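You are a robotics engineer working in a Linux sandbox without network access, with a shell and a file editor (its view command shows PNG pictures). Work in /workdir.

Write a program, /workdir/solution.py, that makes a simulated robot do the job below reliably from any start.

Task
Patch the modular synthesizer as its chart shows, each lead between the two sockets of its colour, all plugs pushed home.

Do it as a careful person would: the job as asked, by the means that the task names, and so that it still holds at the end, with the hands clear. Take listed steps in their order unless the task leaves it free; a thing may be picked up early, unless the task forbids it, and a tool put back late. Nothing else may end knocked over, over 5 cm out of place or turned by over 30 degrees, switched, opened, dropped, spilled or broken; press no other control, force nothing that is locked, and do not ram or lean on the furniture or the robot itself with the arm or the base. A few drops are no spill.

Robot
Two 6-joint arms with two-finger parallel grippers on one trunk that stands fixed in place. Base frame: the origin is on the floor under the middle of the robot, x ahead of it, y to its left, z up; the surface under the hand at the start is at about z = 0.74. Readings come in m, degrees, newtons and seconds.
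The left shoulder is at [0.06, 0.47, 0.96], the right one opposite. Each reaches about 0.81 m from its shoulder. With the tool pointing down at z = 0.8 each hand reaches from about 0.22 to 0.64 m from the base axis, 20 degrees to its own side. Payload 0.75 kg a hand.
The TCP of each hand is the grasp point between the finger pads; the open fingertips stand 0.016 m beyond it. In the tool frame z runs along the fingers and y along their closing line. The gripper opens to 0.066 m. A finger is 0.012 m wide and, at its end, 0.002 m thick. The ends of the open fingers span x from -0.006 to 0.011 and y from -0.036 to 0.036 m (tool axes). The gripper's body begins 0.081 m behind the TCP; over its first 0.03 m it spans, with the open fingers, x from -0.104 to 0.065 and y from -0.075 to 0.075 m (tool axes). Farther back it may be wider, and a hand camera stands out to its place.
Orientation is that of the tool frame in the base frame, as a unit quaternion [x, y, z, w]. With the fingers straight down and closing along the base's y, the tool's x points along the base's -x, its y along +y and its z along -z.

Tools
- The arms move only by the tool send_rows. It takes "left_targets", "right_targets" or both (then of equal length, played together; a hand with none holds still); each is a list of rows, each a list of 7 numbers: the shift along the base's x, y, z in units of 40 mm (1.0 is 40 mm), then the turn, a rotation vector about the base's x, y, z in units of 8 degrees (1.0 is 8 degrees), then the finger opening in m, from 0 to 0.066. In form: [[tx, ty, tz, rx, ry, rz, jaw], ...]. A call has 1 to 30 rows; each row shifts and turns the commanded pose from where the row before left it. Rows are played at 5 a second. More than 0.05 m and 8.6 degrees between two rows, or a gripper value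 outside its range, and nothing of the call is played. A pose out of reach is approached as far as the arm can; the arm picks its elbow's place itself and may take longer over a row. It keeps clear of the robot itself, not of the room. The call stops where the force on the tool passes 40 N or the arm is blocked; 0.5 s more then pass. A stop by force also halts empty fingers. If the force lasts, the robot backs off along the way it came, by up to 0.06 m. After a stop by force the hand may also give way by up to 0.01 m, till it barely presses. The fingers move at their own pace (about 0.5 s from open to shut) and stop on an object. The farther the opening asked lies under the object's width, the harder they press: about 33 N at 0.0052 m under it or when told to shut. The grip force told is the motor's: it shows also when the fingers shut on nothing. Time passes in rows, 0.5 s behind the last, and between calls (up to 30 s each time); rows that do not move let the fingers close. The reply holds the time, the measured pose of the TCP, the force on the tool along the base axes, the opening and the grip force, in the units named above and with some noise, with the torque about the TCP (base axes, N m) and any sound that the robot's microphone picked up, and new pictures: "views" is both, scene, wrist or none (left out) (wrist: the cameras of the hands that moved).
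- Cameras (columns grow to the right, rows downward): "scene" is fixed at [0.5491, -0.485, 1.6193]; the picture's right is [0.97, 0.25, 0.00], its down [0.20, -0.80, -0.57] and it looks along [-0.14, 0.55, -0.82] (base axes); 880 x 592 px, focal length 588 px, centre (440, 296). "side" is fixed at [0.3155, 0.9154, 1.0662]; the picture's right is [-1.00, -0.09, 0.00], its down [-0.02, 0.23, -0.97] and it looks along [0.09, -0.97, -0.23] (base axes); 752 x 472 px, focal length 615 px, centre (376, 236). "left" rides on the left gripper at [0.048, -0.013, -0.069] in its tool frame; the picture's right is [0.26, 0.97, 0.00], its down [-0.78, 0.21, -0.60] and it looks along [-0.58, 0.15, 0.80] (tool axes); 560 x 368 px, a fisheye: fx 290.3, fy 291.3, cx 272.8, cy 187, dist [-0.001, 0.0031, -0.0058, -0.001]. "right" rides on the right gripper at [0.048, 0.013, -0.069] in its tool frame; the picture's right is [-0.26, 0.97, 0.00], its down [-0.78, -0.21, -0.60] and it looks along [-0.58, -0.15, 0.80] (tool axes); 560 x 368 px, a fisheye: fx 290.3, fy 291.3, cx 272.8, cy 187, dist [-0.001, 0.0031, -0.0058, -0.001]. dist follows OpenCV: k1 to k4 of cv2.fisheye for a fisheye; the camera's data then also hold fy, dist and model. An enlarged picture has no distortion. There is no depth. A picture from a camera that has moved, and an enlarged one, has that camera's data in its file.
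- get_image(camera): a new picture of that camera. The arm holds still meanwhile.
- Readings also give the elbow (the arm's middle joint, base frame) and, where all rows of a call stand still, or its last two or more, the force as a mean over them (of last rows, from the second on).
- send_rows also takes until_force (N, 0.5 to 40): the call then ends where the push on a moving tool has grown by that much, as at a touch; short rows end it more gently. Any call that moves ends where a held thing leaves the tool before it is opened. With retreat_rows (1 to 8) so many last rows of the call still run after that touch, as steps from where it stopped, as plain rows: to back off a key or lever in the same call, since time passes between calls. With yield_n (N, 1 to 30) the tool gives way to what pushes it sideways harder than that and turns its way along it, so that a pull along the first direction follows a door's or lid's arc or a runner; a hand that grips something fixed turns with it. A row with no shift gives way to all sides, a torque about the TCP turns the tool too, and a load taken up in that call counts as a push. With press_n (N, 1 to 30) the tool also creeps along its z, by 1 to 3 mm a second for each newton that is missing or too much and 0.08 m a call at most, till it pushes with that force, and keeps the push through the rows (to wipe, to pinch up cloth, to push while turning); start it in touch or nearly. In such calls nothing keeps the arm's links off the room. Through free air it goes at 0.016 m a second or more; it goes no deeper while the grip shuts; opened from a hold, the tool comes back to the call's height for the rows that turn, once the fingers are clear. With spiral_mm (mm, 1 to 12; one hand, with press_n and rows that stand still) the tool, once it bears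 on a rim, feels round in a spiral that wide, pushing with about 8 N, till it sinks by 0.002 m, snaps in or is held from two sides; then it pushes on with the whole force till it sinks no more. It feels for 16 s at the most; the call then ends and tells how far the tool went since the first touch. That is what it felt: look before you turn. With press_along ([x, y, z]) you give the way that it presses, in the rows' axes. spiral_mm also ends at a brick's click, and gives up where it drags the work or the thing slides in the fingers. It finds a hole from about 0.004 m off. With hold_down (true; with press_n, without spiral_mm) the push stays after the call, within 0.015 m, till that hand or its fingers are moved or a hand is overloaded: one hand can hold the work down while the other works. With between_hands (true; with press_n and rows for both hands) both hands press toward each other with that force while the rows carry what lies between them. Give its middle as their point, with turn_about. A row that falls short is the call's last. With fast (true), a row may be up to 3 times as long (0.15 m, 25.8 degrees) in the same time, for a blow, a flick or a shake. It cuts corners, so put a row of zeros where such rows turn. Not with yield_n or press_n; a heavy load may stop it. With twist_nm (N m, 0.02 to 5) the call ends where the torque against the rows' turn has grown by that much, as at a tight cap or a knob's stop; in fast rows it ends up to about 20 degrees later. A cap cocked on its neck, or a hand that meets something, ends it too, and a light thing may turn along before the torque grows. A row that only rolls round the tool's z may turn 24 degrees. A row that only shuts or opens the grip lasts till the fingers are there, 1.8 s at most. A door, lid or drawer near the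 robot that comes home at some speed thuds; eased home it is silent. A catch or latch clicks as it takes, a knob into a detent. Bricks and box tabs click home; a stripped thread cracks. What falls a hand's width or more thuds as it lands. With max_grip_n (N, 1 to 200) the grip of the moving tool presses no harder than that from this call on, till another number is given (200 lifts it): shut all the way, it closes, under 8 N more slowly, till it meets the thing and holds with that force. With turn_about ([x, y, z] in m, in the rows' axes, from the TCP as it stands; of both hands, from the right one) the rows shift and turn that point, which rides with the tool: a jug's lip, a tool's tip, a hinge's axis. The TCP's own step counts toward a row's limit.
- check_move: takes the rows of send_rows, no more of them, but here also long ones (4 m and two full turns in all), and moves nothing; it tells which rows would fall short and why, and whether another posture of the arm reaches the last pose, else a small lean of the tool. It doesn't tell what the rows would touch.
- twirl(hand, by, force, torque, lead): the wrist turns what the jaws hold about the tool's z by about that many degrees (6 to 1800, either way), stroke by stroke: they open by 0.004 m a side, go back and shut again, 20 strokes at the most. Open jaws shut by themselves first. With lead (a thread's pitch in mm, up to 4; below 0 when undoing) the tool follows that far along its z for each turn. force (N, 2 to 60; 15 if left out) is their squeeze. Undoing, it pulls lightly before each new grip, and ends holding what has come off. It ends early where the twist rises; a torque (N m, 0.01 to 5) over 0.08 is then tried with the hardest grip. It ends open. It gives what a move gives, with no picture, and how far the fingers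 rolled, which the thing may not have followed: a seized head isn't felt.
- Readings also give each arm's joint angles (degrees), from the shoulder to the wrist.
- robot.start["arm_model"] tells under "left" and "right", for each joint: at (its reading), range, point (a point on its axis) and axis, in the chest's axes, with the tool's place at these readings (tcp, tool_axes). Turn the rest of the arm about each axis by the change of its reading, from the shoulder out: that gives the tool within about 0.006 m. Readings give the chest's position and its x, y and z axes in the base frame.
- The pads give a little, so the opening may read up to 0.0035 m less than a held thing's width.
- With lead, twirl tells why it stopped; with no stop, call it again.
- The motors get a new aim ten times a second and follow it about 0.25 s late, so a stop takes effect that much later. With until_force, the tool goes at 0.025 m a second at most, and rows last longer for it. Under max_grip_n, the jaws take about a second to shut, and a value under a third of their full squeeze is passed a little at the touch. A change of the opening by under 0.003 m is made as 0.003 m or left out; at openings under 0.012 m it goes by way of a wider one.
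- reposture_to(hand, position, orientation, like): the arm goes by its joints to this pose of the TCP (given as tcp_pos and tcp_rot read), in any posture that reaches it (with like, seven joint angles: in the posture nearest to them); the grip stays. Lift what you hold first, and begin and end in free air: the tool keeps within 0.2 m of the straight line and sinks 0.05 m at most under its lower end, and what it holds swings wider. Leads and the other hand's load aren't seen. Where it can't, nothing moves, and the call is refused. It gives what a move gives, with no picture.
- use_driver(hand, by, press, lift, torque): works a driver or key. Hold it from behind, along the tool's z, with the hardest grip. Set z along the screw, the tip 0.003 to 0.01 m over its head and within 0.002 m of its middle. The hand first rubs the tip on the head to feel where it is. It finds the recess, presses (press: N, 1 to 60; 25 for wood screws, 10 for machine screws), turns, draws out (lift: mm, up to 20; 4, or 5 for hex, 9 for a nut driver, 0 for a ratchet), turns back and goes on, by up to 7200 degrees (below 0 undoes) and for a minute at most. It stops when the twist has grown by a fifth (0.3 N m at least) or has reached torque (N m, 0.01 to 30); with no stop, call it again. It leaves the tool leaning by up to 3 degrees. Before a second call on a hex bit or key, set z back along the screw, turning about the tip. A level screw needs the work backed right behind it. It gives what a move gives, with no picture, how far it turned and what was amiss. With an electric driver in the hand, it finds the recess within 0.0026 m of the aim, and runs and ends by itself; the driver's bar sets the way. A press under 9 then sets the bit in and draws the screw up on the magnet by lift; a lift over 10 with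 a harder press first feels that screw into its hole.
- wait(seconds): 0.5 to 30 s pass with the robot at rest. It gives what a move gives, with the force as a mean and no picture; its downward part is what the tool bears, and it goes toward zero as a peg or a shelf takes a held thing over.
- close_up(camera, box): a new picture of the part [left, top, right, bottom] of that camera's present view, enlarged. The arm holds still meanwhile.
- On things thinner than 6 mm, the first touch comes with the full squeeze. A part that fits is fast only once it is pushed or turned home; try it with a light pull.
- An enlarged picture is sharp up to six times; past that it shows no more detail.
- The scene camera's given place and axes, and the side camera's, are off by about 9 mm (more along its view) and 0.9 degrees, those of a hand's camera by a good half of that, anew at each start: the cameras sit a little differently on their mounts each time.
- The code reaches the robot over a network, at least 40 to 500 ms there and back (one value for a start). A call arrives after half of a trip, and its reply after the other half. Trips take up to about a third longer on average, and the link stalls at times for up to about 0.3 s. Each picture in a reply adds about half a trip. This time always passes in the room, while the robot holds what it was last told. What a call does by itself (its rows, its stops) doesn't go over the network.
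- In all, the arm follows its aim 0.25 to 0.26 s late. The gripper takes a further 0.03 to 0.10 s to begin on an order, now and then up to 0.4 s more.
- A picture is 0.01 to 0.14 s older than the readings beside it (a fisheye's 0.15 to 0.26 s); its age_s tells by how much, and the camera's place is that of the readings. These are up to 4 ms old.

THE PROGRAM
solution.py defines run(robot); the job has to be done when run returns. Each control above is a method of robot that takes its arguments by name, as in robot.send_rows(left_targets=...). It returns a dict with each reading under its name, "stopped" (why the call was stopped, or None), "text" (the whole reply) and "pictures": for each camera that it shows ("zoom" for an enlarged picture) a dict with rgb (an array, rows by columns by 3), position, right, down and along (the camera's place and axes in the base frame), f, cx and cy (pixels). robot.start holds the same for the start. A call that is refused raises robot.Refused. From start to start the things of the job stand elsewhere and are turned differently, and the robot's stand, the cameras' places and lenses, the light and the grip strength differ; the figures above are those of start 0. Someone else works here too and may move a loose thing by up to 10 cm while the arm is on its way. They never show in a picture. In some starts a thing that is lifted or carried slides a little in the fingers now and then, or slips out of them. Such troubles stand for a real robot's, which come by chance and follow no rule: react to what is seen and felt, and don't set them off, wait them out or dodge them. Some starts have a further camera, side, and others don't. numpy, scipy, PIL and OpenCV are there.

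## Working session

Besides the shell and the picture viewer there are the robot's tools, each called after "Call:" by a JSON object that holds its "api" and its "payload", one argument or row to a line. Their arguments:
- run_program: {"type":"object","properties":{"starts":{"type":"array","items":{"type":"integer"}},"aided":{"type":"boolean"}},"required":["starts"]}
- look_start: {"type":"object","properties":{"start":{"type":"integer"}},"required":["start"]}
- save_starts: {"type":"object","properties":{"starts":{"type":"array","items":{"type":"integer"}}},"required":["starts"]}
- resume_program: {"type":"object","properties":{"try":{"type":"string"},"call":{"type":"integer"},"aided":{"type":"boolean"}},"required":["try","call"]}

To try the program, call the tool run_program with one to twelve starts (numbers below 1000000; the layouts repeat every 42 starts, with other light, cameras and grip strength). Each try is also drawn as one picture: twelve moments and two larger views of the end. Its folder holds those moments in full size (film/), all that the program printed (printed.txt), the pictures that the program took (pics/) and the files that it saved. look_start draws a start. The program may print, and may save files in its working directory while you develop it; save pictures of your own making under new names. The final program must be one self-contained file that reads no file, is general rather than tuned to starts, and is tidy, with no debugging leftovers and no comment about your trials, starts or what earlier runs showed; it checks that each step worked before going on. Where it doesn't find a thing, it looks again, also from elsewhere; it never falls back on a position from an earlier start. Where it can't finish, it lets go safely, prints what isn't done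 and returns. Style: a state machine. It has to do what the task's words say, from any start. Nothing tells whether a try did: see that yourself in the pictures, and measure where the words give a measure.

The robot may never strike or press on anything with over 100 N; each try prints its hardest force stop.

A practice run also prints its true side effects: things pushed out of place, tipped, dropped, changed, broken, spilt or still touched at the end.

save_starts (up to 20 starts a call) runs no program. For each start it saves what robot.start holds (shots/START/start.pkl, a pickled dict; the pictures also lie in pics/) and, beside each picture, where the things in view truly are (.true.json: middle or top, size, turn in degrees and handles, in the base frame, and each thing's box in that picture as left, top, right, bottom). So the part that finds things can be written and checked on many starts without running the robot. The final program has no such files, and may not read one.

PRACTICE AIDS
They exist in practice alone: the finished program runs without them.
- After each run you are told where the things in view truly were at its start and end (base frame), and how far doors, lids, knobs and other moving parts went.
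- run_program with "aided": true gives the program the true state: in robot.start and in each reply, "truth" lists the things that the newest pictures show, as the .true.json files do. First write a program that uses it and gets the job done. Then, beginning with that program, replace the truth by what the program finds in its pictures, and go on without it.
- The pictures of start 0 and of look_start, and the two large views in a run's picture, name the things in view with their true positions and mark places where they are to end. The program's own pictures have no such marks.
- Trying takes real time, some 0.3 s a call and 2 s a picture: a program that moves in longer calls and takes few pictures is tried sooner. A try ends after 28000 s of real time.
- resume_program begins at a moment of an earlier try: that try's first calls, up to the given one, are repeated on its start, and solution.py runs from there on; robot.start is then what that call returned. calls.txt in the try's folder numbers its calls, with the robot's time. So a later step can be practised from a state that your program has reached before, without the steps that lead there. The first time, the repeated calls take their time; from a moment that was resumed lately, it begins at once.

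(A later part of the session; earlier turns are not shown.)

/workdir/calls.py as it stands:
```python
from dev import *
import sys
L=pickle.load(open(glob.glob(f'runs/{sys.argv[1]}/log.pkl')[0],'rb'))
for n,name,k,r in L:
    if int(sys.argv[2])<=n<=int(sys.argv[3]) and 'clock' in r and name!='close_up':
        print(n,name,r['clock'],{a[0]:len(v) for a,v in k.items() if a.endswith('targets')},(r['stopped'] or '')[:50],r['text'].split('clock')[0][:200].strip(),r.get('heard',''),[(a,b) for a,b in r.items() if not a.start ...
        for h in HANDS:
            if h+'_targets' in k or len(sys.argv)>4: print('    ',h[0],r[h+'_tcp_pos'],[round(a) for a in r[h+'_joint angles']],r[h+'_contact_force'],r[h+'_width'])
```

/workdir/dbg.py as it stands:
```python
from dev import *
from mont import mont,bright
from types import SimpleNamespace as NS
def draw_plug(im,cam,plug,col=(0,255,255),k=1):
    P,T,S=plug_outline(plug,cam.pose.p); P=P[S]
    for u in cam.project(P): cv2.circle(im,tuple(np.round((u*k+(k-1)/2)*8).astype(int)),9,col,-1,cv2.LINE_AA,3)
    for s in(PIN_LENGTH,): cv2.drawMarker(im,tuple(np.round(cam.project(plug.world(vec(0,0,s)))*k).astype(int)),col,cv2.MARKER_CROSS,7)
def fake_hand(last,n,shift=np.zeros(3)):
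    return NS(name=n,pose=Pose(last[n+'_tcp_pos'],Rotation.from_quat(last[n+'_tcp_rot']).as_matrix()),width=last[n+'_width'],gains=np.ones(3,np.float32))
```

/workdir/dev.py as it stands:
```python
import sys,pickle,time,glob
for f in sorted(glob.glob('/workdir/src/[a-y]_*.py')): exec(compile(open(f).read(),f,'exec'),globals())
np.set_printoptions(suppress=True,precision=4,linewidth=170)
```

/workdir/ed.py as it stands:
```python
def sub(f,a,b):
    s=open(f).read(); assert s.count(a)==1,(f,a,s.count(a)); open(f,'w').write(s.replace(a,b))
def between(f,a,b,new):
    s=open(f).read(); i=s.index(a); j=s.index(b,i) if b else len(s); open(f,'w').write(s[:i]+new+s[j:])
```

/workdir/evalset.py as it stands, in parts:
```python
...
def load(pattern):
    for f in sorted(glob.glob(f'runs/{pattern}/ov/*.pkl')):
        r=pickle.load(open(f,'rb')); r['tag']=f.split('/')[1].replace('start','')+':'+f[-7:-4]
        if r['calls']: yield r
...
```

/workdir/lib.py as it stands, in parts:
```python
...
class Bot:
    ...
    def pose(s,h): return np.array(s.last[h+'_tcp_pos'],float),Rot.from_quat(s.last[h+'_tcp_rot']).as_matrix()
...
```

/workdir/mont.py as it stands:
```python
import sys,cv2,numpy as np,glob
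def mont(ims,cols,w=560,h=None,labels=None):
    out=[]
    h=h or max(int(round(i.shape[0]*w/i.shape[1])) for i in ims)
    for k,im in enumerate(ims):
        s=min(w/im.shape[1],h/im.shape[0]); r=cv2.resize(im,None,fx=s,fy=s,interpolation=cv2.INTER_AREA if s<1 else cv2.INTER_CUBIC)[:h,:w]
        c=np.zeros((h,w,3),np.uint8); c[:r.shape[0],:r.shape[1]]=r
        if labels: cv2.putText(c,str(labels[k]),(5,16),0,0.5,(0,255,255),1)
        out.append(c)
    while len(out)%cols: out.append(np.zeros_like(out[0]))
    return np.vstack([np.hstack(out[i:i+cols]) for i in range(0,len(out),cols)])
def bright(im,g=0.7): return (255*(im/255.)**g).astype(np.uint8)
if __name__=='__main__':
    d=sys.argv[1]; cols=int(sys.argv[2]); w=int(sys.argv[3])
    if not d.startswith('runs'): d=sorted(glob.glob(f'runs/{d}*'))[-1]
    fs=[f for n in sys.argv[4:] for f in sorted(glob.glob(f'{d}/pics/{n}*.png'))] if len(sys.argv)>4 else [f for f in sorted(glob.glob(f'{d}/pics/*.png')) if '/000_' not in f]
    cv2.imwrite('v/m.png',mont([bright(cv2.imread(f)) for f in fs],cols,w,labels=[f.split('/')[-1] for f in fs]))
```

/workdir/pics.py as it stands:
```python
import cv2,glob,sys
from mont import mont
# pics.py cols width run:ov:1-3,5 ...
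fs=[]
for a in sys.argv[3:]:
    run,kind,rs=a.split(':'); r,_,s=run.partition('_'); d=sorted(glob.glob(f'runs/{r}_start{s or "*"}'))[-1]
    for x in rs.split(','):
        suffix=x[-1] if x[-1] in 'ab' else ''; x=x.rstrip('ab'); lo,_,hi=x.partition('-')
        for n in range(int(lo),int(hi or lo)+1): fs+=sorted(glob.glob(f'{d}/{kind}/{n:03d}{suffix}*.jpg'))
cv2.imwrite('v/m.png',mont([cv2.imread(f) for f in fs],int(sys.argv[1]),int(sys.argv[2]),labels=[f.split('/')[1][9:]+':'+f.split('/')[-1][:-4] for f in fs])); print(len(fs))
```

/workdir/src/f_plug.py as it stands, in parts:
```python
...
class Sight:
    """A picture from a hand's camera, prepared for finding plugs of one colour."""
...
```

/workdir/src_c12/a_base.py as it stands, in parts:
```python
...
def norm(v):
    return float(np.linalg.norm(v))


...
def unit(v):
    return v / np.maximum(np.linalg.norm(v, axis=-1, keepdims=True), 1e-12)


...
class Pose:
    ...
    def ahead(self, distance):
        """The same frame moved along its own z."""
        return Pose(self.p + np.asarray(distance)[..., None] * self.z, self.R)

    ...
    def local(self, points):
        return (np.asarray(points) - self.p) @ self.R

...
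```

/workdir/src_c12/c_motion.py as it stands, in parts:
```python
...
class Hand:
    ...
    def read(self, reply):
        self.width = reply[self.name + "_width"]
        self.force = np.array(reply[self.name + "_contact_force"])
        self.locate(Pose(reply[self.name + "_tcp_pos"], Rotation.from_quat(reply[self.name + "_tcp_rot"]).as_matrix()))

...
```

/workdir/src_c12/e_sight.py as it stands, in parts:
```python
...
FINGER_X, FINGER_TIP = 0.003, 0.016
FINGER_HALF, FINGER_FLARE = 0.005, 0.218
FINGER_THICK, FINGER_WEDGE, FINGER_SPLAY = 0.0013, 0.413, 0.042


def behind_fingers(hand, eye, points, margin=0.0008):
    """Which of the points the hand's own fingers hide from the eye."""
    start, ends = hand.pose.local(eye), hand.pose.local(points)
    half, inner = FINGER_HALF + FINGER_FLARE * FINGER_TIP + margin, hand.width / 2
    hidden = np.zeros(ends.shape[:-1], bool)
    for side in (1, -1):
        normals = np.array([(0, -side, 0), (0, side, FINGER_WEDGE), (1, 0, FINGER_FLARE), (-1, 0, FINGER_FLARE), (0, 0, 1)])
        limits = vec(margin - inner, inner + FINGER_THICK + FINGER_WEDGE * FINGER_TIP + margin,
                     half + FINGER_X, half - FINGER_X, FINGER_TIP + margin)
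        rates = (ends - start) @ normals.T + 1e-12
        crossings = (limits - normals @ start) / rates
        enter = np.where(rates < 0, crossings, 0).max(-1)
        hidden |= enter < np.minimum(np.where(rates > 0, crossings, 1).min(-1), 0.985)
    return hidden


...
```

View /workdir/v/m.png

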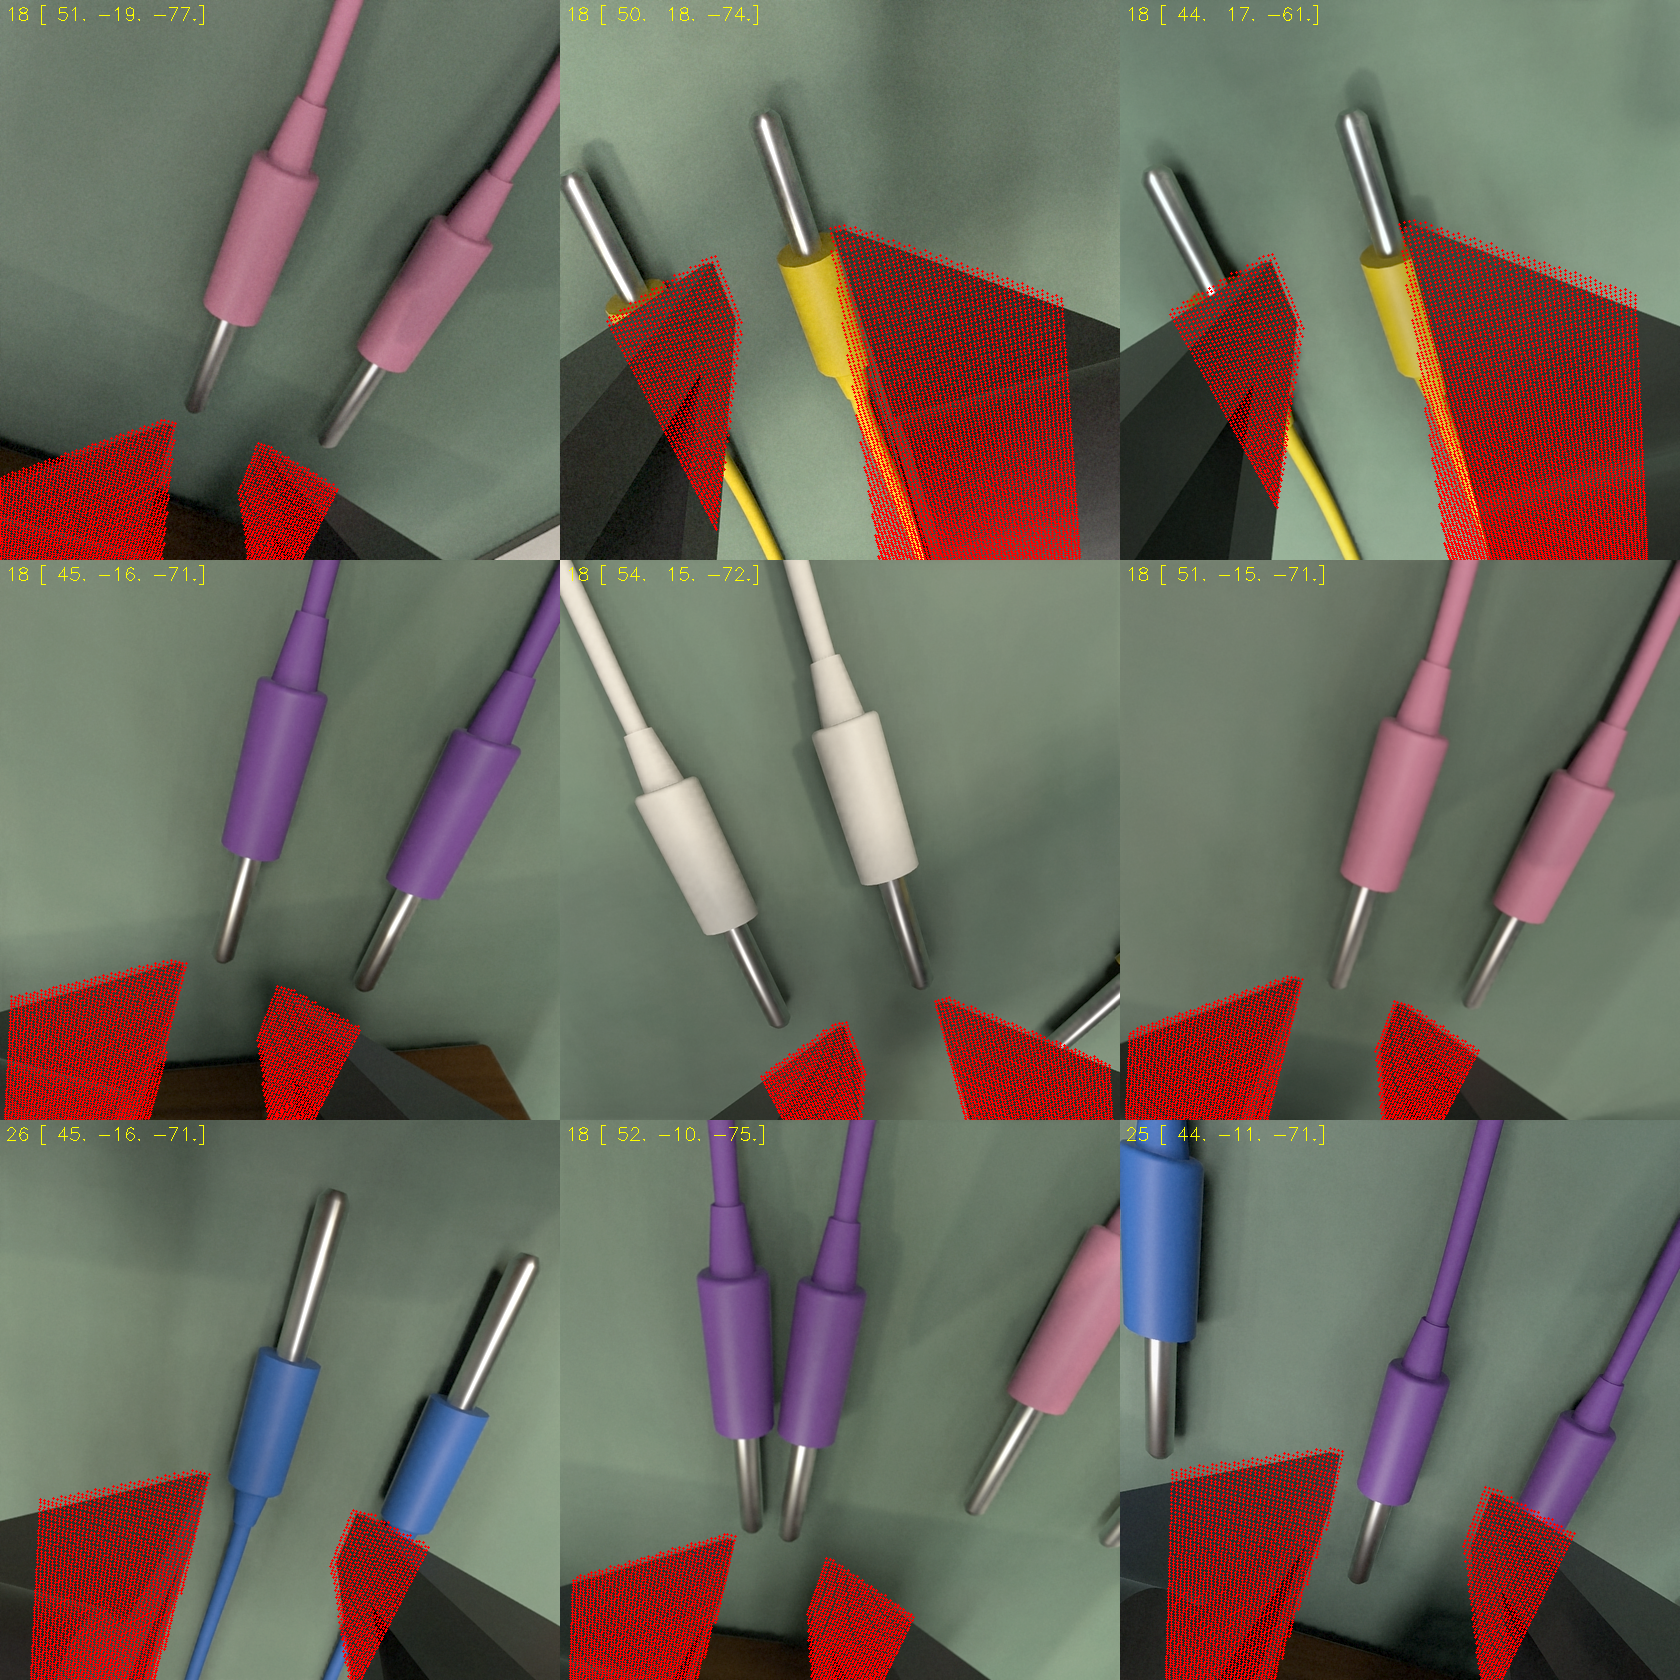

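```bash
cd /workdir && cp -r src src_c13 && python3 - <<'E'
from ed import *
f='src/e_sight.py'
sub(f,"FINGER_THICK, FINGER_WEDGE, FINGER_SPLAY = 0.0013, 0.413, 0.042","FINGER_THICK, FINGER_WEDGE, FINGER_SPLAY = 0.0013, 0.413, 0.042\nFINGER_RELIEF = 0.085  # the splay of a finger's inner face at the edge nearer the camera")
sub(f,"normals = np.array([(0, -side, 0), (0, side, FINGER_WEDGE),","normals = np.array([(0, -side, -FINGER_RELIEF), (0, side, FINGER_WEDGE),")
sub(f,"limits = vec(margin - inner, inner +","limits = vec(margin - inner - FINGER_RELIEF * FINGER_TIP, inner +")
E
cat > t69.py <<'E'
import pickle,sys,time,glob,random
import dev
from dbg import *
from collections import defaultdict
out=defaultdict(list)
for d in sys.argv[1:]:
    d='runs/'+d
    L=[l for l in open(d+'/notes.txt').read().splitlines()]
    tag={}
    st=''
    for l in L:
        if not l.startswith(' '): st=l.split()[1] if not l.startswith('!!') else st; continue
        w=l.split(); tag.setdefault(int(w[0]),st+':'+w[1]+(w[2] if w[1]=='take' else ''))
    for f in sorted(glob.glob(d+'/ov/*.pkl')):
        r=pickle.load(open(f,'rb'))
        if not r['calls'] or r['calls'][0][0]=='lying': continue
        name,a,k,res=r['calls'][0]
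        rs=[]
        for rel in (0.0,0.085):
            dev.FINGER_RELIEF=rel; CHANCE.bit_generator.state=np.random.default_rng(1).bit_generator.state
            s=Sight(r['cam'],r['hand'],r['colour'],r['other'],r['floor'])
            rs.append(getattr(s,name)(*a,**k))
        (p0,m0),(p1,m1)=rs
        t=tag.get(r['n'],'?')
        dd=r['hand'].pose.local(p1.ahead(0.03 if 'find_hole' in t else -0.015).p)-r['hand'].pose.local(p0.ahead(0.03 if 'find_hole' in t else -0.015).p)
        out[t+(':'+str(r['hand'].hold) if 'held' in t else '')].append((m0,m1,*np.abs(dd)*1e3))
        if norm(dd)>0.002 or m1<m0-0.12: print(d,r['n'],t,f'{m0:.2f} {m1:.2f}',(dd*1e3).round(1))
for t,v in sorted(out.items()):
    v=np.array(v); print(f'{t:32s} n={len(v):3d} merit {v[:,0].mean():.2f}->{v[:,1].mean():.2f} min {v[:,0].min():.2f}->{v[:,1].min():.2f} shift mean',v[:,2:].mean(0).round(2),'max',v[:,2:].max(0).round(1))
E
(timeout 560 python3 t69.py 039_start54 > /tmp/a.txt 2>&1 &  timeout 560 python3 t69.py 039_start57 > /tmp/b.txt 2>&1; wait); cat /tmp/a.txt /tmp/b.txt
```

```text
runs/039_start54 91 ? 0.29 0.64 [ 2.7 -1.6 -2.9]
runs/039_start54 94 ? 0.15 0.60 [  5.6  -0.  -14.6]
runs/039_start54 97 ? 0.25 0.63 [ 0.9 -2.2  1.4]
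runs/039_start54 185 ? 0.24 0.24 [ 1.7 -0.8  1.4]
?                                n=  5 merit 0.26->0.56 min 0.15->0.24 shift mean [2.21 0.95 4.2 ] max [ 5.6  2.2 14.6]
catch:hanging                    n=  3 merit 1.06->1.06 min 0.94->0.94 shift mean [0. 0. 0.] max [0. 0. 0.]
catch:held:barrel                n=  3 merit 0.52->0.59 min 0.39->0.44 shift mean [0.3  0.08 0.77] max [0.5 0.2 1.2]
catch:take0.0                    n=  6 merit 1.00->1.00 min 0.91->0.91 shift mean [0. 0. 0.] max [0. 0. 0.]
catch:watch                      n= 10 merit 1.08->1.08 min 1.03->1.03 shift mean [0. 0. 0.] max [0. 0. 0.]
find_hole:held:barrel            n= 28 merit 0.47->0.56 min 0.24->0.33 shift mean [0.21 0.09 0.33] max [1.2 0.5 0.8]
hand_back:held:barrel            n=  2 merit 0.32->0.51 min 0.30->0.45 shift mean [0.1  0.19 0.5 ] max [0.1 0.2 0.9]
hand_back:held:pin               n=  2 merit 0.10->0.23 min 0.08->0.10 shift mean [0.33 0.09 0.33] max [0.6 0.1 0.5]
hand_back:seen                   n=  2 merit 0.78->0.78 min 0.76->0.77 shift mean [0.01 0.   0.  ] max [0. 0. 0.]
hand_back:take0.0                n=  2 merit 0.64->0.70 min 0.61->0.67 shift mean [0.01 0.03 0.05] max [0.  0.1 0.1]
hand_back:take20.0               n=  2 merit 0.68->0.73 min 0.63->0.69 shift mean [0.04 0.   0.01] max [0.1 0.  0. ]
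hand_over:held:barrel            n=  3 merit 0.59->0.73 min 0.49->0.64 shift mean [0.19 0.04 0.06] max [0.4 0.1 0.1]
hand_over:held:pin               n=  3 merit 0.06->0.26 min 0.05->0.08 shift mean [0.5  0.05 0.21] max [1.  0.1 0.5]
hand_over:seen                   n=  3 merit 0.98->0.98 min 0.93->0.94 shift mean [0.   0.   0.01] max [0. 0. 0.]
hand_over:take0.0                n=  4 merit 0.89->0.90 min 0.74->0.75 shift mean [0.04 0.02 0.11] max [0.2 0.1 0.4]
hand_over:take20.0               n=  3 merit 0.95->0.95 min 0.95->0.94 shift mean [0. 0. 0.] max [0. 0. 0.]
insert:held:barrel               n=  6 merit 0.49->0.58 min 0.39->0.47 shift mean [0.14 0.07 0.36] max [0.4 0.2 1. ]
pick:held:barrel                 n=  2 merit 0.31->0.50 min 0.30->0.46 shift mean [0.06 0.15 0.45] max [0.1 0.2 0.8]
pick:held:pin                    n=  1 merit 0.05->0.37 min 0.05->0.37 shift mean [0.28 0.12 0.41] max [0.3 0.1 0.4]
pick:take0.0                     n= 11 merit 0.61->0.66 min 0.56->0.56 shift mean [0.01 0.01 0.03] max [0.1 0.1 0.1]
pick:take20.0                    n=  7 merit 0.66->0.70 min 0.56->0.56 shift mean [0.   0.01 0.01] max [0.  0.1 0. ]
pick:take55.0                    n=  7 merit 0.70->0.73 min 0.59->0.59 shift mean [0.02 0.01 0.02] max [0.1 0.  0.1]
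runs/039_start57 109 find_hole:held -0.05 -0.00 [ 1.  -0.2 -2. ]
runs/039_start57 129 find_hole:held 0.03 -0.05 [-3.1  0.6  2.5]
runs/039_start57 251 find_hole:held 0.43 0.45 [-2.3  0.5  1.8]
?                                n=  1 merit 0.33->0.33 min 0.33->0.33 shift mean [0. 0. 0.] max [0. 0. 0.]
catch:hanging                    n=  8 merit 0.93->0.93 min 0.40->0.40 shift mean [0. 0. 0.] max [0. 0. 0.]
catch:held:barrel                n=  7 merit 0.47->0.51 min -0.05->-0.04 shift mean [0.11 0.05 0.35] max [0.2 0.1 1. ]
catch:take0.0                    n= 14 merit 0.91->0.91 min 0.40->0.40 shift mean [0. 0. 0.] max [0. 0. 0.]
catch:watch                      n= 21 merit 0.95->0.95 min 0.45->0.45 shift mean [0. 0. 0.] max [0. 0. 0.]
check_plugs:height               n= 32 merit 0.62->0.62 min 0.05->0.05 shift mean [0. 0. 0.] max [0. 0. 0.]
find_hole:held:barrel            n= 77 merit 0.31->0.33 min -0.09->-0.06 shift mean [0.28 0.11 0.35] max [3.1 0.6 2.5]
hand_back:held:barrel            n=  4 merit 0.37->0.52 min 0.17->0.36 shift mean [0.06 0.1  0.35] max [0.1 0.2 1. ]
hand_back:held:pin               n=  3 merit 0.06->0.18 min 0.03->0.04 shift mean [0.04 0.24 0.07] max [0.1 0.5 0.1]
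hand_back:seen                   n=  4 merit 0.63->0.64 min 0.51->0.51 shift mean [0.02 0.02 0.08] max [0.1 0.1 0.3]
hand_back:take0.0                n=  6 merit 0.45->0.57 min 0.36->0.49 shift mean [0.15 0.07 0.2 ] max [0.2 0.2 0.5]
hand_back:take20.0               n=  4 merit 0.60->0.67 min 0.37->0.43 shift mean [0.11 0.04 0.26] max [0.4 0.1 0.9]
hand_over:held:barrel            n=  7 merit 0.54->0.64 min 0.39->0.36 shift mean [0.15 0.11 0.38] max [0.5 0.3 1.2]
hand_over:held:pin               n=  7 merit 0.38->0.45 min 0.05->0.07 shift mean [0.03 0.04 0.07] max [0.1 0.1 0.4]
hand_over:seen                   n=  7 merit 0.79->0.79 min 0.70->0.71 shift mean [0.03 0.01 0.06] max [0.1 0.  0.4]
hand_over:take0.0                n= 13 merit 0.78->0.78 min 0.60->0.59 shift mean [0. 0. 0.] max [0. 0. 0.]
hand_over:take20.0               n=  7 merit 0.77->0.77 min 0.56->0.56 shift mean [0. 0. 0.] max [0. 0. 0.]
insert:held:barrel               n= 14 merit 0.39->0.42 min 0.08->0.09 shift mean [0.15 0.07 0.34] max [0.4 0.2 1. ]
pick:held:barrel                 n=  3 merit 0.44->0.56 min 0.22->0.35 shift mean [0.03 0.12 0.28] max [0.1 0.2 0.8]
pick:held:pin                    n=  4 merit 0.59->0.64 min 0.03->0.20 shift mean [0.02 0.01 0.05] max [0.1 0.  0.2]
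pick:take0.0                     n= 10 merit 0.71->0.78 min 0.43->0.60 shift mean [0.13 0.04 0.17] max [0.7 0.2 0.8]
pick:take20.0                    n=  8 merit 0.74->0.80 min 0.37->0.70 shift mean [0.03 0.02 0.07] max [0.2 0.1 0.4]
pick:take55.0                    n=  8 merit 0.83->0.86 min 0.56->0.73 shift mean [0.02 0.02 0.06] max [0.2 0.1 0.3]
```

```bash
cd /workdir && cat > t70.py <<'E'
import pickle,sys,time,glob,random
import dev
from dbg import *
for d in sys.argv[1:]:
    d='runs/'+d; v=[]
    L=open(d+'/notes.txt').read().splitlines()
    ns=[int(l.split()[0]) for l in L if l.startswith(' ') and l.split()[1]=='tip' and float(l.split('[')[1].split(']')[0].split()[2])>4]
    for n in ns:
        r=pickle.load(open(f'{d}/ov/{n:03d}.pkl','rb'))
        name,a,k,res=r['calls'][0]; rs=[]
        for rel in (0.0,0.085):
            dev.FINGER_RELIEF=rel; CHANCE.bit_generator.state=np.random.default_rng(1).bit_generator.state
            s=Sight(r['cam'],r['hand'],r['colour'],r['other'],r['floor'])
            rs.append(getattr(s,name)(*a,**k))
        (p0,m0),(p1,m1)=rs
        dd=(p1.ahead(0.03).p-p0.ahead(0.03).p)*1e3; view=unit((p0.p-s.eye)*(1,1,0))
        v.append((m0,m1,dd@view,dd@np.cross(UP,view),dd[2]))
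    v=np.array(v); print(d,len(v),v.mean(0).round(2),v.std(0).round(2))
E
python3 t70.py 039_start5{1,2,3,4,5,6,7,8,9} 039_start6{0,1,2}; grep -n "" runs/039_start60/notes.txt | awk -F: '/yellow/ && !f {f=1} f' | cut -d: -f2- | cut -c1-170 | head -150
```

```text
runs/039_start51 29 [ 0.48  0.52  0.02 -0.01  0.08] [0.16 0.16 0.29 0.03 0.21]
runs/039_start52 30 [ 0.43  0.46 -0.07 -0.01  0.08] [0.13 0.14 0.13 0.04 0.16]
runs/039_start53 34 [ 0.32  0.37 -0.11 -0.04  0.16] [0.18 0.21 0.4  0.06 0.18]
runs/039_start54 13 [ 0.49  0.58 -0.06 -0.01  0.15] [0.11 0.12 0.53 0.04 0.3 ]
runs/039_start55 30 [ 0.51  0.56  0.03  0.   -0.  ] [0.15 0.16 0.18 0.05 0.23]
runs/039_start56 27 [ 0.44  0.52 -0.01 -0.02  0.07] [0.14 0.17 0.23 0.04 0.2 ]
runs/039_start57 30 [ 0.34  0.36 -0.24  0.02  0.15] [0.18 0.19 0.41 0.06 0.28]
runs/039_start58 30 [ 0.42  0.44  0.05 -0.    0.01] [0.11 0.12 0.35 0.04 0.39]
runs/039_start59 28 [ 0.39  0.41 -0.11  0.01  0.08] [0.17 0.19 0.4  0.05 0.29]
runs/039_start60 21 [ 0.47  0.51 -0.09  0.01  0.13] [0.15 0.15 0.35 0.02 0.19]
runs/039_start61 28 [ 0.51  0.55 -0.   -0.01  0.  ] [0.15 0.16 0.32 0.04 0.23]
runs/039_start62 28 [ 0.51  0.56 -0.12 -0.    0.21] [0.14 0.16 0.14 0.02 0.25]
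     0 chart 0.64 [742 62.2 839] {'red': [(0, 0), (1, 1)], 'yellow': [(0, 1), (1, 2)], 'blue': [(0, 2), (2, 2)], 'white': [(1, 0), (3, 1)], 'purple': [(2, 0), (3, 2)], 'o
39 pick purple t=78 real=75
     7 lying
    12 lying
    14 lying [527 128 746 -94.8 49.4]
    14 pick left pin 0.0 inserter right ((2, 0), (3, 2))
    15 take 55.0 [0.8 9.9 -48.1] 0.97
    16 take 20.0 [0.9 -0.4 -22.6] 0.81
    17 take 0.0 [0.47 0.72 0.19] 0.77
    17 width 4.8
    18 held left [20.7 0.2 8.7] -80.0 0.83 4.8
58 catch purple t=135 real=234
    18 catch 0.0 [373 10.6 1225] [347 72.7 887] 58.3 30.0
    19 hanging off by [11.2 12.7 6.3] [0.08 -0.04 -1.00] 1.17
    19 side 1.0
    20 watch [0.00 0.00 0.00] 1.13
    21 watch [0.29 0.25 -0.11] 1.18
    22 watch [0.48 0.57 -0.33] 1.16
    23 take 0.0 [1.2 -2.4 2.0] 1.15
    24 take 0.0 [0.2 -0.3 1.3] 1.14
    24 width 12.7
    25 held right [15.8 -1.8 23.6] 32.2 0.64 12.7
74 insert purple t=169 real=278
    25 insert (2, 0) 0.0 heading 35.5 [37.2 209 160] aside [0.00 0.00 0.00]
    26 held right [15.8 -1.7 23.9] 33.3 0.24 12.7
78 find_hole purple t=181 real=301
    27 held right [15.7 -1.8 24.0] 32.5 0.24 12.7
    27 tip [0.4 0.9 15.8] rings 2.7 panel [0.1 -0.5 2.2]
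    28 held right [15.8 -1.8 24.2] 33.0 0.30 12.7
    28 tip [-0.5 -1.6 10.2] rings 2.4 panel [-0.4 -0.3 2.5]
    29 held right [15.8 -1.9 24.3] 33.6 0.30 12.7
    29 tip [-1.1 -0.5 -3.9] rings 1.9 panel [0.1 -0.2 2.7]
    30 held right [16.0 -1.8 24.2] 34.4 0.29 12.7
    30 tip [-0.8 -0.5 -11.2] rings 1.6 panel [0.3 -0.2 2.6]
    31 cord at pin 0.00
87 push_home purple t=187 real=313
    31 push 17 [-0.8 -0.7 11.0] 0
    31 push 20 [-1.6 -0.9 0.3] 1
98 hand_over purple t=205 real=332
    33 held left [20.7 0.2 8.9] -80.5 0.99 4.8
    33 pass 0.0 [346 11.5 896] [-0.33 0.68 -0.66]
    34 seen off by [1.2 -3.4 1.8] 2.7
    35 take 20.0 [0.6 -1.0 -20.8] 0.90
    36 take 0.0 [-0.21 0.11 -0.23] 0.79
    36 width 12.6
    37 held right [11.0 -0.4 24.8] 24.7 0.43 12.6
110 insert purple t=223 real=357
    37 insert (3, 2) 0.0 heading 43.3 [-98.5 148 83.5] aside [0.00 0.00 0.00]
    38 held right [10.3 -0.7 26.9] 25.2 0.24 12.6
114 find_hole purple t=235 real=371
    39 held right [10.0 -0.8 27.1] 24.4 0.39 12.6
    39 tip [1.5 -3.6 16.0] rings 6.5 panel [0.7 1.5 1.3]
    40 held right [9.8 -0.8 27.3] 24.2 0.41 12.6
    40 tip [1.6 0.7 10.0] rings 5.5 panel [0.8 2.5 1.6]
    41 held right [10.0 -0.8 27.6] 25.1 0.34 12.6
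    41 tip [-0.8 -0.1 -4.8] rings 3.8 panel [0.6 1.7 1.8]
    42 held right [9.9 -0.9 27.7] 25.1 0.35 12.6
    42 tip [-0.4 -0.0 -12.5] rings 3.4 panel [0.7 2.1 1.7]
    43 cord at pin 0.00
123 push_home purple t=242 real=388
    43 push 17 [-0.5 -0.3 9.9] 0
    43 push 20 [-0.1 -0.0 1.4] 0
    43 push 23 [-0.1 -0.1 -2.0] 1
135 pick white t=263 real=413
    45 lying [446 -348 747 101 77.0] [486 -341 747 100 70.0]
    45 pick right barrel 0.0 inserter right ((1, 0), (3, 1))
    46 take 55.0 [-3.1 1.3 -52.7] 1.02
    47 take 20.0 [-0.7 1.2 -18.5] 0.82
    48 take 0.0 [-0.46 -0.54 -0.08] 0.78
    48 width 12.6
    49 held right [-16.6 -0.4 10.6] -90.3 0.29 12.6
148 hand_back white t=287 real=440
    50 held right [-16.7 -0.5 10.9] -90.3 0.24 12.6
    50 pass 0.0 [310 55.5 1172] [-0.93 0.34 -0.15]
    51 seen off by [-1.1 4.6 -7.0] 3.2
    52 take 20.0 [2.8 -2.3 -23.0] 0.43
    53 take 0.0 [2.6 -0.3 1.8] 0.51
    54 take 0.0 [2.6 -0.3 1.7] 0.52
    55 take 0.0 [1.8 -0.3 0.4] 0.52
    55 width 4.8
    56 held left [-15.4 0.1 12.5] 100.6 0.04 4.8
164 catch white t=314 real=499
    56 catch 0.0 [302 134 1197] [387 83.5 911] 59.9 30.0
    57 hanging off by [26.0 6.5 1.9] [0.05 0.09 -0.99] 0.78
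    57 side 1.0
    58 watch [0.00 0.00 0.00] 0.84
    59 watch [0.00 -0.02 -0.13] 0.79
    60 watch [0.06 -0.24 -0.59] 0.77
    61 take 0.0 [2.6 1.1 1.1] 0.74
    62 take 0.0 [0.46 -1.26 0.01] 0.81
    62 width 12.3
    63 held right [19.0 -1.6 22.6] 36.6 0.46 12.3
181 insert white t=358 real=567
    63 insert (1, 0) 0.0 heading -22.5 [75.7 189 142] aside [0.00 0.00 0.00]
    64 held right [19.2 -1.7 22.7] 36.7 0.25 12.3
185 find_hole white t=368 real=584
    65 held right [19.3 -1.5 22.4] 36.2 0.30 12.3
    65 tip [-2.9 3.7 11.9] rings 2.3 panel [0.5 -3.8 4.3]
    66 held right [19.3 -1.5 22.3] 35.7 0.28 12.3
    66 tip [-0.6 0.0 7.4] rings 2.5 panel [0.5 -3.4 4.6]
    67 held right [19.3 -1.4 21.9] 35.3 0.21 12.3
    67 tip [-0.4 -0.2 -1.5] rings 2.6 panel [0.5 -3.3 4.7]
    68 held right [19.6 -1.3 21.6] 35.5 0.25 12.3
    68 tip [-0.6 0.3 -5.0] rings 2.8 panel [0.4 -3.2 4.7]
    69 held right [19.8 -1.3 21.2] 36.4 0.15 12.2
    69 tip [-0.8 0.2 -10.3] rings 2.7 panel [0.7 -3.2 4.8]
    70 held right [20.1 -1.5 20.8] 37.3 0.13 12.2
    70 tip [-0.8 0.3 -10.5] rings 2.7 panel [0.5 -2.9 4.9]
    71 cord at pin 0.00
198 push_home white t=377 real=610
    71 push 17 [-1.5 -0.1 4.9] 0
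    71 push 20 [0.9 -0.8 -4.1] 1
209 hand_over white t=395 real=636
    73 held left [-15.0 0.2 12.7] 100.2 0.05 4.8
    73 pass 0.0 [399 153 975] [-0.15 0.98 0.12]
    74 seen off by [-1.5 2.8 4.5] 5.7
    75 take 20.0 [1.1 -4.0 -16.3] 0.72
    76 take 0.0 [-2.9 1.6 -0.7] 0.91
    77 take 0.0 [1.1 2.0 0.1] 0.88
    77 width 12.5
    78 held right [9.5 -0.6 25.1] 24.1 0.54 12.5
223 insert white t=418 real=683
    78 insert (3, 1) 0.0 heading 120.1 [-187 165 125] aside [12.0 -20.8 0.0]
    78 travel 10.7
    79 held right [9.3 -0.5 24.5] 21.8 0.23 12.6
229 find_hole white t=442 real=727
    80 held right [9.4 -0.4 24.4] 21.8 0.27 12.6
    80 tip [2.7 -3.0 14.9] rings 1.9 panel [-2.4 3.7 2.2]
    81 held right [9.5 -0.3 23.8] 21.9 0.19 12.6
    81 tip [-0.2 -3.2 9.3] rings 1.6 panel [-2.4 3.7 2.1]
    82 held right [9.6 -0.5 23.9] 22.6 0.14 12.6
    82 tip [0.5 -1.7 -8.6] rings 1.2 panel [-2.3 3.7 2.4]
    83 held right [9.6 -0.5 24.1] 22.9 0.10 12.6
    83 tip [0.7 -1.6 -14.9] rings 1.1 panel [-2.4 3.7 2.4]
    84 cord at pin 0.00
238 push_home white t=448 real=746
    84 push 17 [-0.9 -1.7 1.8] 1
248 pick pink t=462 real=766
    86 lying [580 144 744 -91.6 80.1] [621 142 745 -91.0 75.3]
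    86 pick left pin 1.6 inserter right ((3, 0), (4, 1))
    87 take 55.0 [2.2 -3.7 -45.5] 0.90
    88 take 20.0 [3.1 0.4 -22.5] 0.56
    89 take 0.0 [2.7 1.5 -1.0] 0.50
    90 take 0.0 [-0.83 -0.68 -0.00] 0.69
    90 width 4.8
    91 held left [-14.0 0.1 9.0] 72.7 0.05 4.8
266 catch pink t=499 real=813
    91 catch 0.0 [304 -19.9 1286] [338 32.0 954] 95.6 30.0
    92 hanging off by [22.1 -7.5 2.3] [0.06 -0.05 -1.00] 1.17
    92 side 1.0
```

```bash
cd /workdir && awk '/^[0-9]+ pick yellow/ && !f {f=1} f' runs/039_start60/notes.txt | cut -c1-150 | head -170
```

```text
577 pick yellow t=1032 real=1640
   202 lying [315 -331 747 104 76.5] [354 -320 746 105 73.3]
   202 pick right pin 0.0 inserter left ((1, 2), (0, 1))
   203 take 55.0 [1.9 0.4 -53.4] 0.94
   204 take 20.0 [1.1 -0.0 -20.3] 0.89
   205 take 0.0 [-0.41 0.07 -0.43] 0.86
   205 width 4.8
   206 held right [21.3 -0.3 10.3] -91.3 0.79 4.8
591 catch yellow t=1061 real=1672
   206 catch 0.0 [278 19.7 1365] [347 5.3 1028] -54.9 30.0
   207 hanging off by [28.5 18.1 -11.8] [0.09 0.06 -0.99] 0.96
   207 side 1.0
   208 watch [0.00 0.00 0.00] 1.01
   209 watch [0.07 0.20 0.07] 1.02
   210 watch [0.19 0.07 0.03] 1.01
   211 take 0.0 [0.1 2.0 2.7] 1.02
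   212 take 0.0 [0.51 0.20 0.17] 1.00
   212 width 12.6
   213 held left [12.3 0.8 25.5] 29.5 0.46 12.6
608 insert yellow t=1103 real=1725
   213 insert (1, 2) 0.0 heading -60.1 [186 -20.0 212] aside [0.00 0.00 0.00]
!! 610 insert: the plug slipped out of the right hand
612 recover yellow t=1115 real=1746
614 hand_back yellow t=1118 real=1750
   215 held left [12.6 0.6 25.4] 30.7 0.53 12.6
   215 pass 0.0 [310 62.0 1242] [-0.93 -0.32 0.18]
   216 seen off by [3.5 -2.8 2.6] -1.5
   217 take 20.0 [1.8 0.3 -20.2] 0.85
   218 take 0.0 [-0.46 -0.58 0.23] 0.72
   218 width 4.8
   219 held right [-14.3 -0.1 9.1] 93.1 0.08 4.8
626 catch yellow t=1140 real=1793
   219 catch 0.0 [314 53.2 1204] [386 91.1 891] -45.4 30.0
   220 hanging off by [21.3 21.3 5.3] [0.14 0.38 -0.92] 1.03
   220 side 1.0
   221 watch [0.00 0.00 0.00] 1.03
   222 watch [-1.8 0.7 0.7] 0.92
   223 watch [-2.2 1.4 0.3] 0.95
   224 watch [-2.0 1.0 -0.0] 0.92
   225 watch [-0.98 0.50 -0.79] 0.87
   226 take 0.0 [11.8 7.0 -1.7] 0.60
   227 take 0.0 [-0.05 1.28 -0.00] 0.05
   227 width 0.0
!! 645 catch: the left hand missed the barrel
647 recover yellow t=1192 real=1872
649 catch yellow t=1195 real=1875
   228 catch 0.0 [382 106 1176] [462 130 867] -83.2 30.0
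   229 hanging off by [-5.9 0.4 -3.5] [0.08 0.27 -0.96] 1.24
   229 side 1.0
   230 watch [0.00 0.00 0.00] 1.10
   231 watch [-14.1 2.6 7.3] 0.94
   232 watch [-7.2 2.4 5.9] 1.00
   233 watch [1.3 0.3 1.4] 0.99
   234 watch [0.30 -0.18 0.59] 0.99
   235 take 0.0 [2.4 -2.1 -0.4] -0.00
   236 take 0.0 [-0.57 1.05 -0.33] -0.00
   236 width 0.0
!! 668 catch: the left hand missed the barrel
670 recover yellow t=1245 real=1949
672 catch yellow t=1248 real=1951
   237 catch 0.0 [364 102 1300] [452 123 1005] -58.1 30.0
   239 hanging off by [49.1 -40.7 -88.8] [0.51 0.14 -0.85] 0.50
   241 hanging off by [69.2 -76.8 -124] [0.42 0.15 -0.90] 0.60
   243 hanging off by [71.2 -81.1 -127] [0.43 0.07 -0.90] 0.62
!! 687 catch: the plug does not hang where it can be caught
689 recover yellow t=1306 real=2051
689 lay_down yellow t=1306 real=2051
697 pick yellow t=1334 real=2084
   245 lying [349 -504 745 -137 90.3] [409 -350 747 -158 87.9]
   246 lying [345 -501 747 -137 84.4] [405 -347 745 -160 74.8]
   246 pick right pin 0.0 inserter left ((1, 2), (0, 1))
   247 take 55.0 [3.2 3.0 -53.6] 0.75
   248 take 20.0 [1.3 -0.2 -17.7] 0.57
   249 take 0.0 [1.01 -0.22 -0.99] 0.50
   249 width 4.8
   250 held right [-16.5 -0.2 10.3] 88.0 0.04 4.8
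712 catch yellow t=1364 real=2120
   250 catch 0.0 [361 -51.4 1241] [315 28.6 942] -64.9 30.0
   251 hanging off by [53.4 19.1 -0.6] [-0.08 0.21 -0.98] 0.73
   252 hanging off by [8.9 -0.1 2.1] [-0.11 0.25 -0.96] 0.89
   252 side 1.0
   253 watch [0.00 0.00 0.00] 0.88
   254 watch [1.04 -0.06 -0.44] 0.88
   255 watch [0.66 -0.09 -0.23] 0.88
   256 take 0.0 [16.0 5.2 -5.0] 0.43
   257 take 0.0 [1.8 1.0 1.6] 0.20
   257 width 0.0
!! 731 catch: the left hand missed the barrel
733 recover yellow t=1418 real=2198
735 catch yellow t=1420 real=2201
   258 catch 0.0 [363 43.8 1121] [326 135 840] -109.1 30.0
   260 hanging off by [55.7 8.1 3.9] [-0.00 0.22 -0.98] 0.47
   261 hanging off by [-2.1 -2.3 -6.5] [-0.05 0.25 -0.97] 1.31
   261 side -1.0
!! 744 catch: the hanging plug is out of sight
746 recover yellow t=1448 real=2244
748 catch yellow t=1451 real=2246
   263 catch 0.0 [452 18.8 1295] [417 105 1002] -75.6 30.0
   264 hanging off by [66.8 9.2 14.0] [-0.09 0.27 -0.96] 0.77
   265 hanging off by [7.4 6.2 3.4] [-0.05 0.20 -0.98] 0.98
   265 side 1.0
   266 watch [0.00 0.00 0.00] 0.90
   267 watch [-0.11 0.08 0.23] 0.92
   268 watch [-0.12 0.06 0.21] 0.91
   269 take 0.0 [10.6 4.5 -2.0] 0.32
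   270 take 0.0 [0.11 0.13 0.21] 0.14
   270 width 0.0
!! 765 catch: the left hand missed the barrel
767 recover yellow t=1495 real=2311
769 catch yellow t=1497 real=2314
   271 catch 0.0 [393 106 1187] [345 185 891] -36.1 30.0
   272 hanging off by [56.4 1.7 10.9] [-0.08 0.07 -0.99] 1.21
   273 hanging off by [-20.4 14.6 -1.3] [-0.17 0.10 -0.98] 1.15
   273 side 1.0
   274 watch [0.00 0.00 0.00] 1.06
   275 watch [-1.0 -2.4 -2.5] 1.03
   276 watch [-1.1 -1.9 -0.9] 0.99
   277 watch [-0.07 -0.38 -0.77] 1.01
   278 take 0.0 [18.4 3.4 -4.7] 1.04
   279 take 0.0 [21.0 -2.3 -11.7] 0.37
   280 take 0.0 [0.9 -0.3 1.3] 0.15
   280 width 0.0
!! 791 catch: the left hand missed the barrel
793 recover yellow t=1550 real=2390
795 lay_down yellow t=1552 real=2393
803 pick yellow t=1581 real=2425
   282 lying [424 -368 747 176 86.9] [528 -410 746 -79.3 81.5]
   282 pick right pin 0.0 inserter left ((1, 2), (0, 1))
   283 take 55.0 [3.1 0.3 -51.3] 1.17
   284 take 20.0 [-0.1 -1.6 -20.3] 1.05
   285 take 0.0 [0.10 -0.92 -0.18] 1.00
   285 width 4.8
   286 held right [21.1 -0.3 12.5] -89.1 0.94 4.8
816 catch yellow t=1607 real=2453
   286 catch 0.0 [419 -3.2 1277] [332 34.4 972] -56.9 30.0
   287 hanging off by [-16.0 17.3 -6.3] [-0.42 -0.13 -0.90] 0.86
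   287 side -1.0
   288 watch [0.00 0.00 0.00] 0.86
   289 watch [1.0 -1.0 -2.8] 0.84
   290 watch [0.3 -1.1 -3.2] 0.89
   291 watch [-0.12 -0.13 -0.63] 0.87
   292 take 0.0 [5.1 0.8 2.0] 0.04
   293 take 0.0 [-1.14 -0.45 1.06] -0.00
   293 width 0.0
!! 833 catch: the left hand missed the barrel
835 recover yellow t=1655 real=2520
837 catch yellow t=1658 real=2523
   294 catch 0.0 [461 79.7 1162] [379 114 847] -49.4 30.0
   295 hanging off by [-1.5 9.8 -0.3] [-0.40 -0.08 -0.91] 1.27
   295 side -1.0
   296 watch [0.00 0.00 0.00] 1.15
   297 watch [-4.5 1.1 3.5] 1.06
   298 watch [1.6 0.6 1.5] 1.10
   299 watch [2.8 0.3 0.6] 1.09
   300 watch [0.03 -0.07 0.72] 1.10
   301 take 0.0 [2.3 -1.2 1.9] -0.00
   302 take 0.0 [0.18 0.35 -0.34] -0.19
   302 width 0.0
!! 856 catch: the left hand missed the barrel
858 recover yellow t=1707 real=2598
860 catch yellow t=1710 real=2601
   303 catch 0.0 [488 94.2 1216] [415 143 899] -95.4 30.0
   304 hanging off by [-13.4 -1.4 14.3] [-0.52 -0.05 -0.85] 0.99
   304 side -1.0
   305 watch [0.00 0.00 0.00] 0.87
   306 watch [6.6 1.2 -2.2] 0.95
   307 watch [-4.8 -3.4 -3.8] 0.98
   308 watch [0.6 -1.4 -2.1] 1.00
   309 watch [1.8 -0.0 0.2] 0.94
   310 watch [-2.6 -1.0 0.3] 1.00
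```

```bash
cd /workdir && ls runs/039_start60/pk | tail -40 | tr '\n' ' '; python3 calls.py 039_start60 607 613 both | cut -c1-400; python3 pics.py 4 420 039_60:ov:220,225-227,229,234-236,255-257,277-280,291-292,300-301
```

```text
072a.jpg 072b.jpg 085a.jpg 085b.jpg 107a.jpg 107b.jpg 119a.jpg 119b.jpg 146a.jpg 146b.jpg 159a.jpg 159b.jpg 186a.jpg 186b.jpg 201a.jpg 201b.jpg 214a.jpg 214b.jpg 228a.jpg 228b.jpg 237a.jpg 237b.jpg 244a.jpg 244b.jpg 258a.jpg 258b.jpg 263a.jpg 263b.jpg 271a.jpg 271b.jpg 281a.jpg 281b.jpg 294a.jpg 294b.jpg 303a.jpg 303b.jpg 318a.jpg 318b.jpg 328a.jpg 328b.jpg 607 send_rows 1103.0 {'l': 7}    []
     l [0.3159, 0.1104, 1.103] [49, -1, 0, 88, 13, 67, -8] [7.8, -8.9, 3.4] 0.0126
     r [0.2809, 0.0257, 1.3641] [59, 6, 0, 55, 29, 42, -73] [-1.6, -2.3, -2.6] 0.0048
609 send_rows 1110.9 {'l': 16, 'r': 16}    []
     l [0.3595, 0.0932, 0.9412] [51, 21, 0, 85, 1, 66, 10] [-6.8, 9.2, -2.4] 0.0126
     r [0.4632, 0.0265, 1.235] [44, 21, 0, 55, 39, 36, -42] [1.5, 2.2, 4.2] 0.0048
610 send_rows 1115.2 {'l': 16, 'r': 16} stopped in row 16 (right hand): the held thing lef   []
     l [0.3812, -0.0333, 0.9106] [57, 35, 0, 71, 2, 48, -8] [-2.8, 4.5, -1.7] 0.0126
     r [0.5679, -0.0698, 1.0297] [33, 32, 0, 61, 26, 46, -24] [-1.4, -1.2, -1.9] 0.0
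613 send_rows 1116.5 {'r': 1}    []
     l [0.3812, -0.0333, 0.9106] [57, 35, 0, 71, 2, 48, -8] [-2.8, 4.0, -1.6] 0.0126
     r [0.5667, -0.0699, 1.0291] [33, 32, 0, 61, 26, 46, -24] [-7.3, -4.7, -2.2] 0.026
19
```

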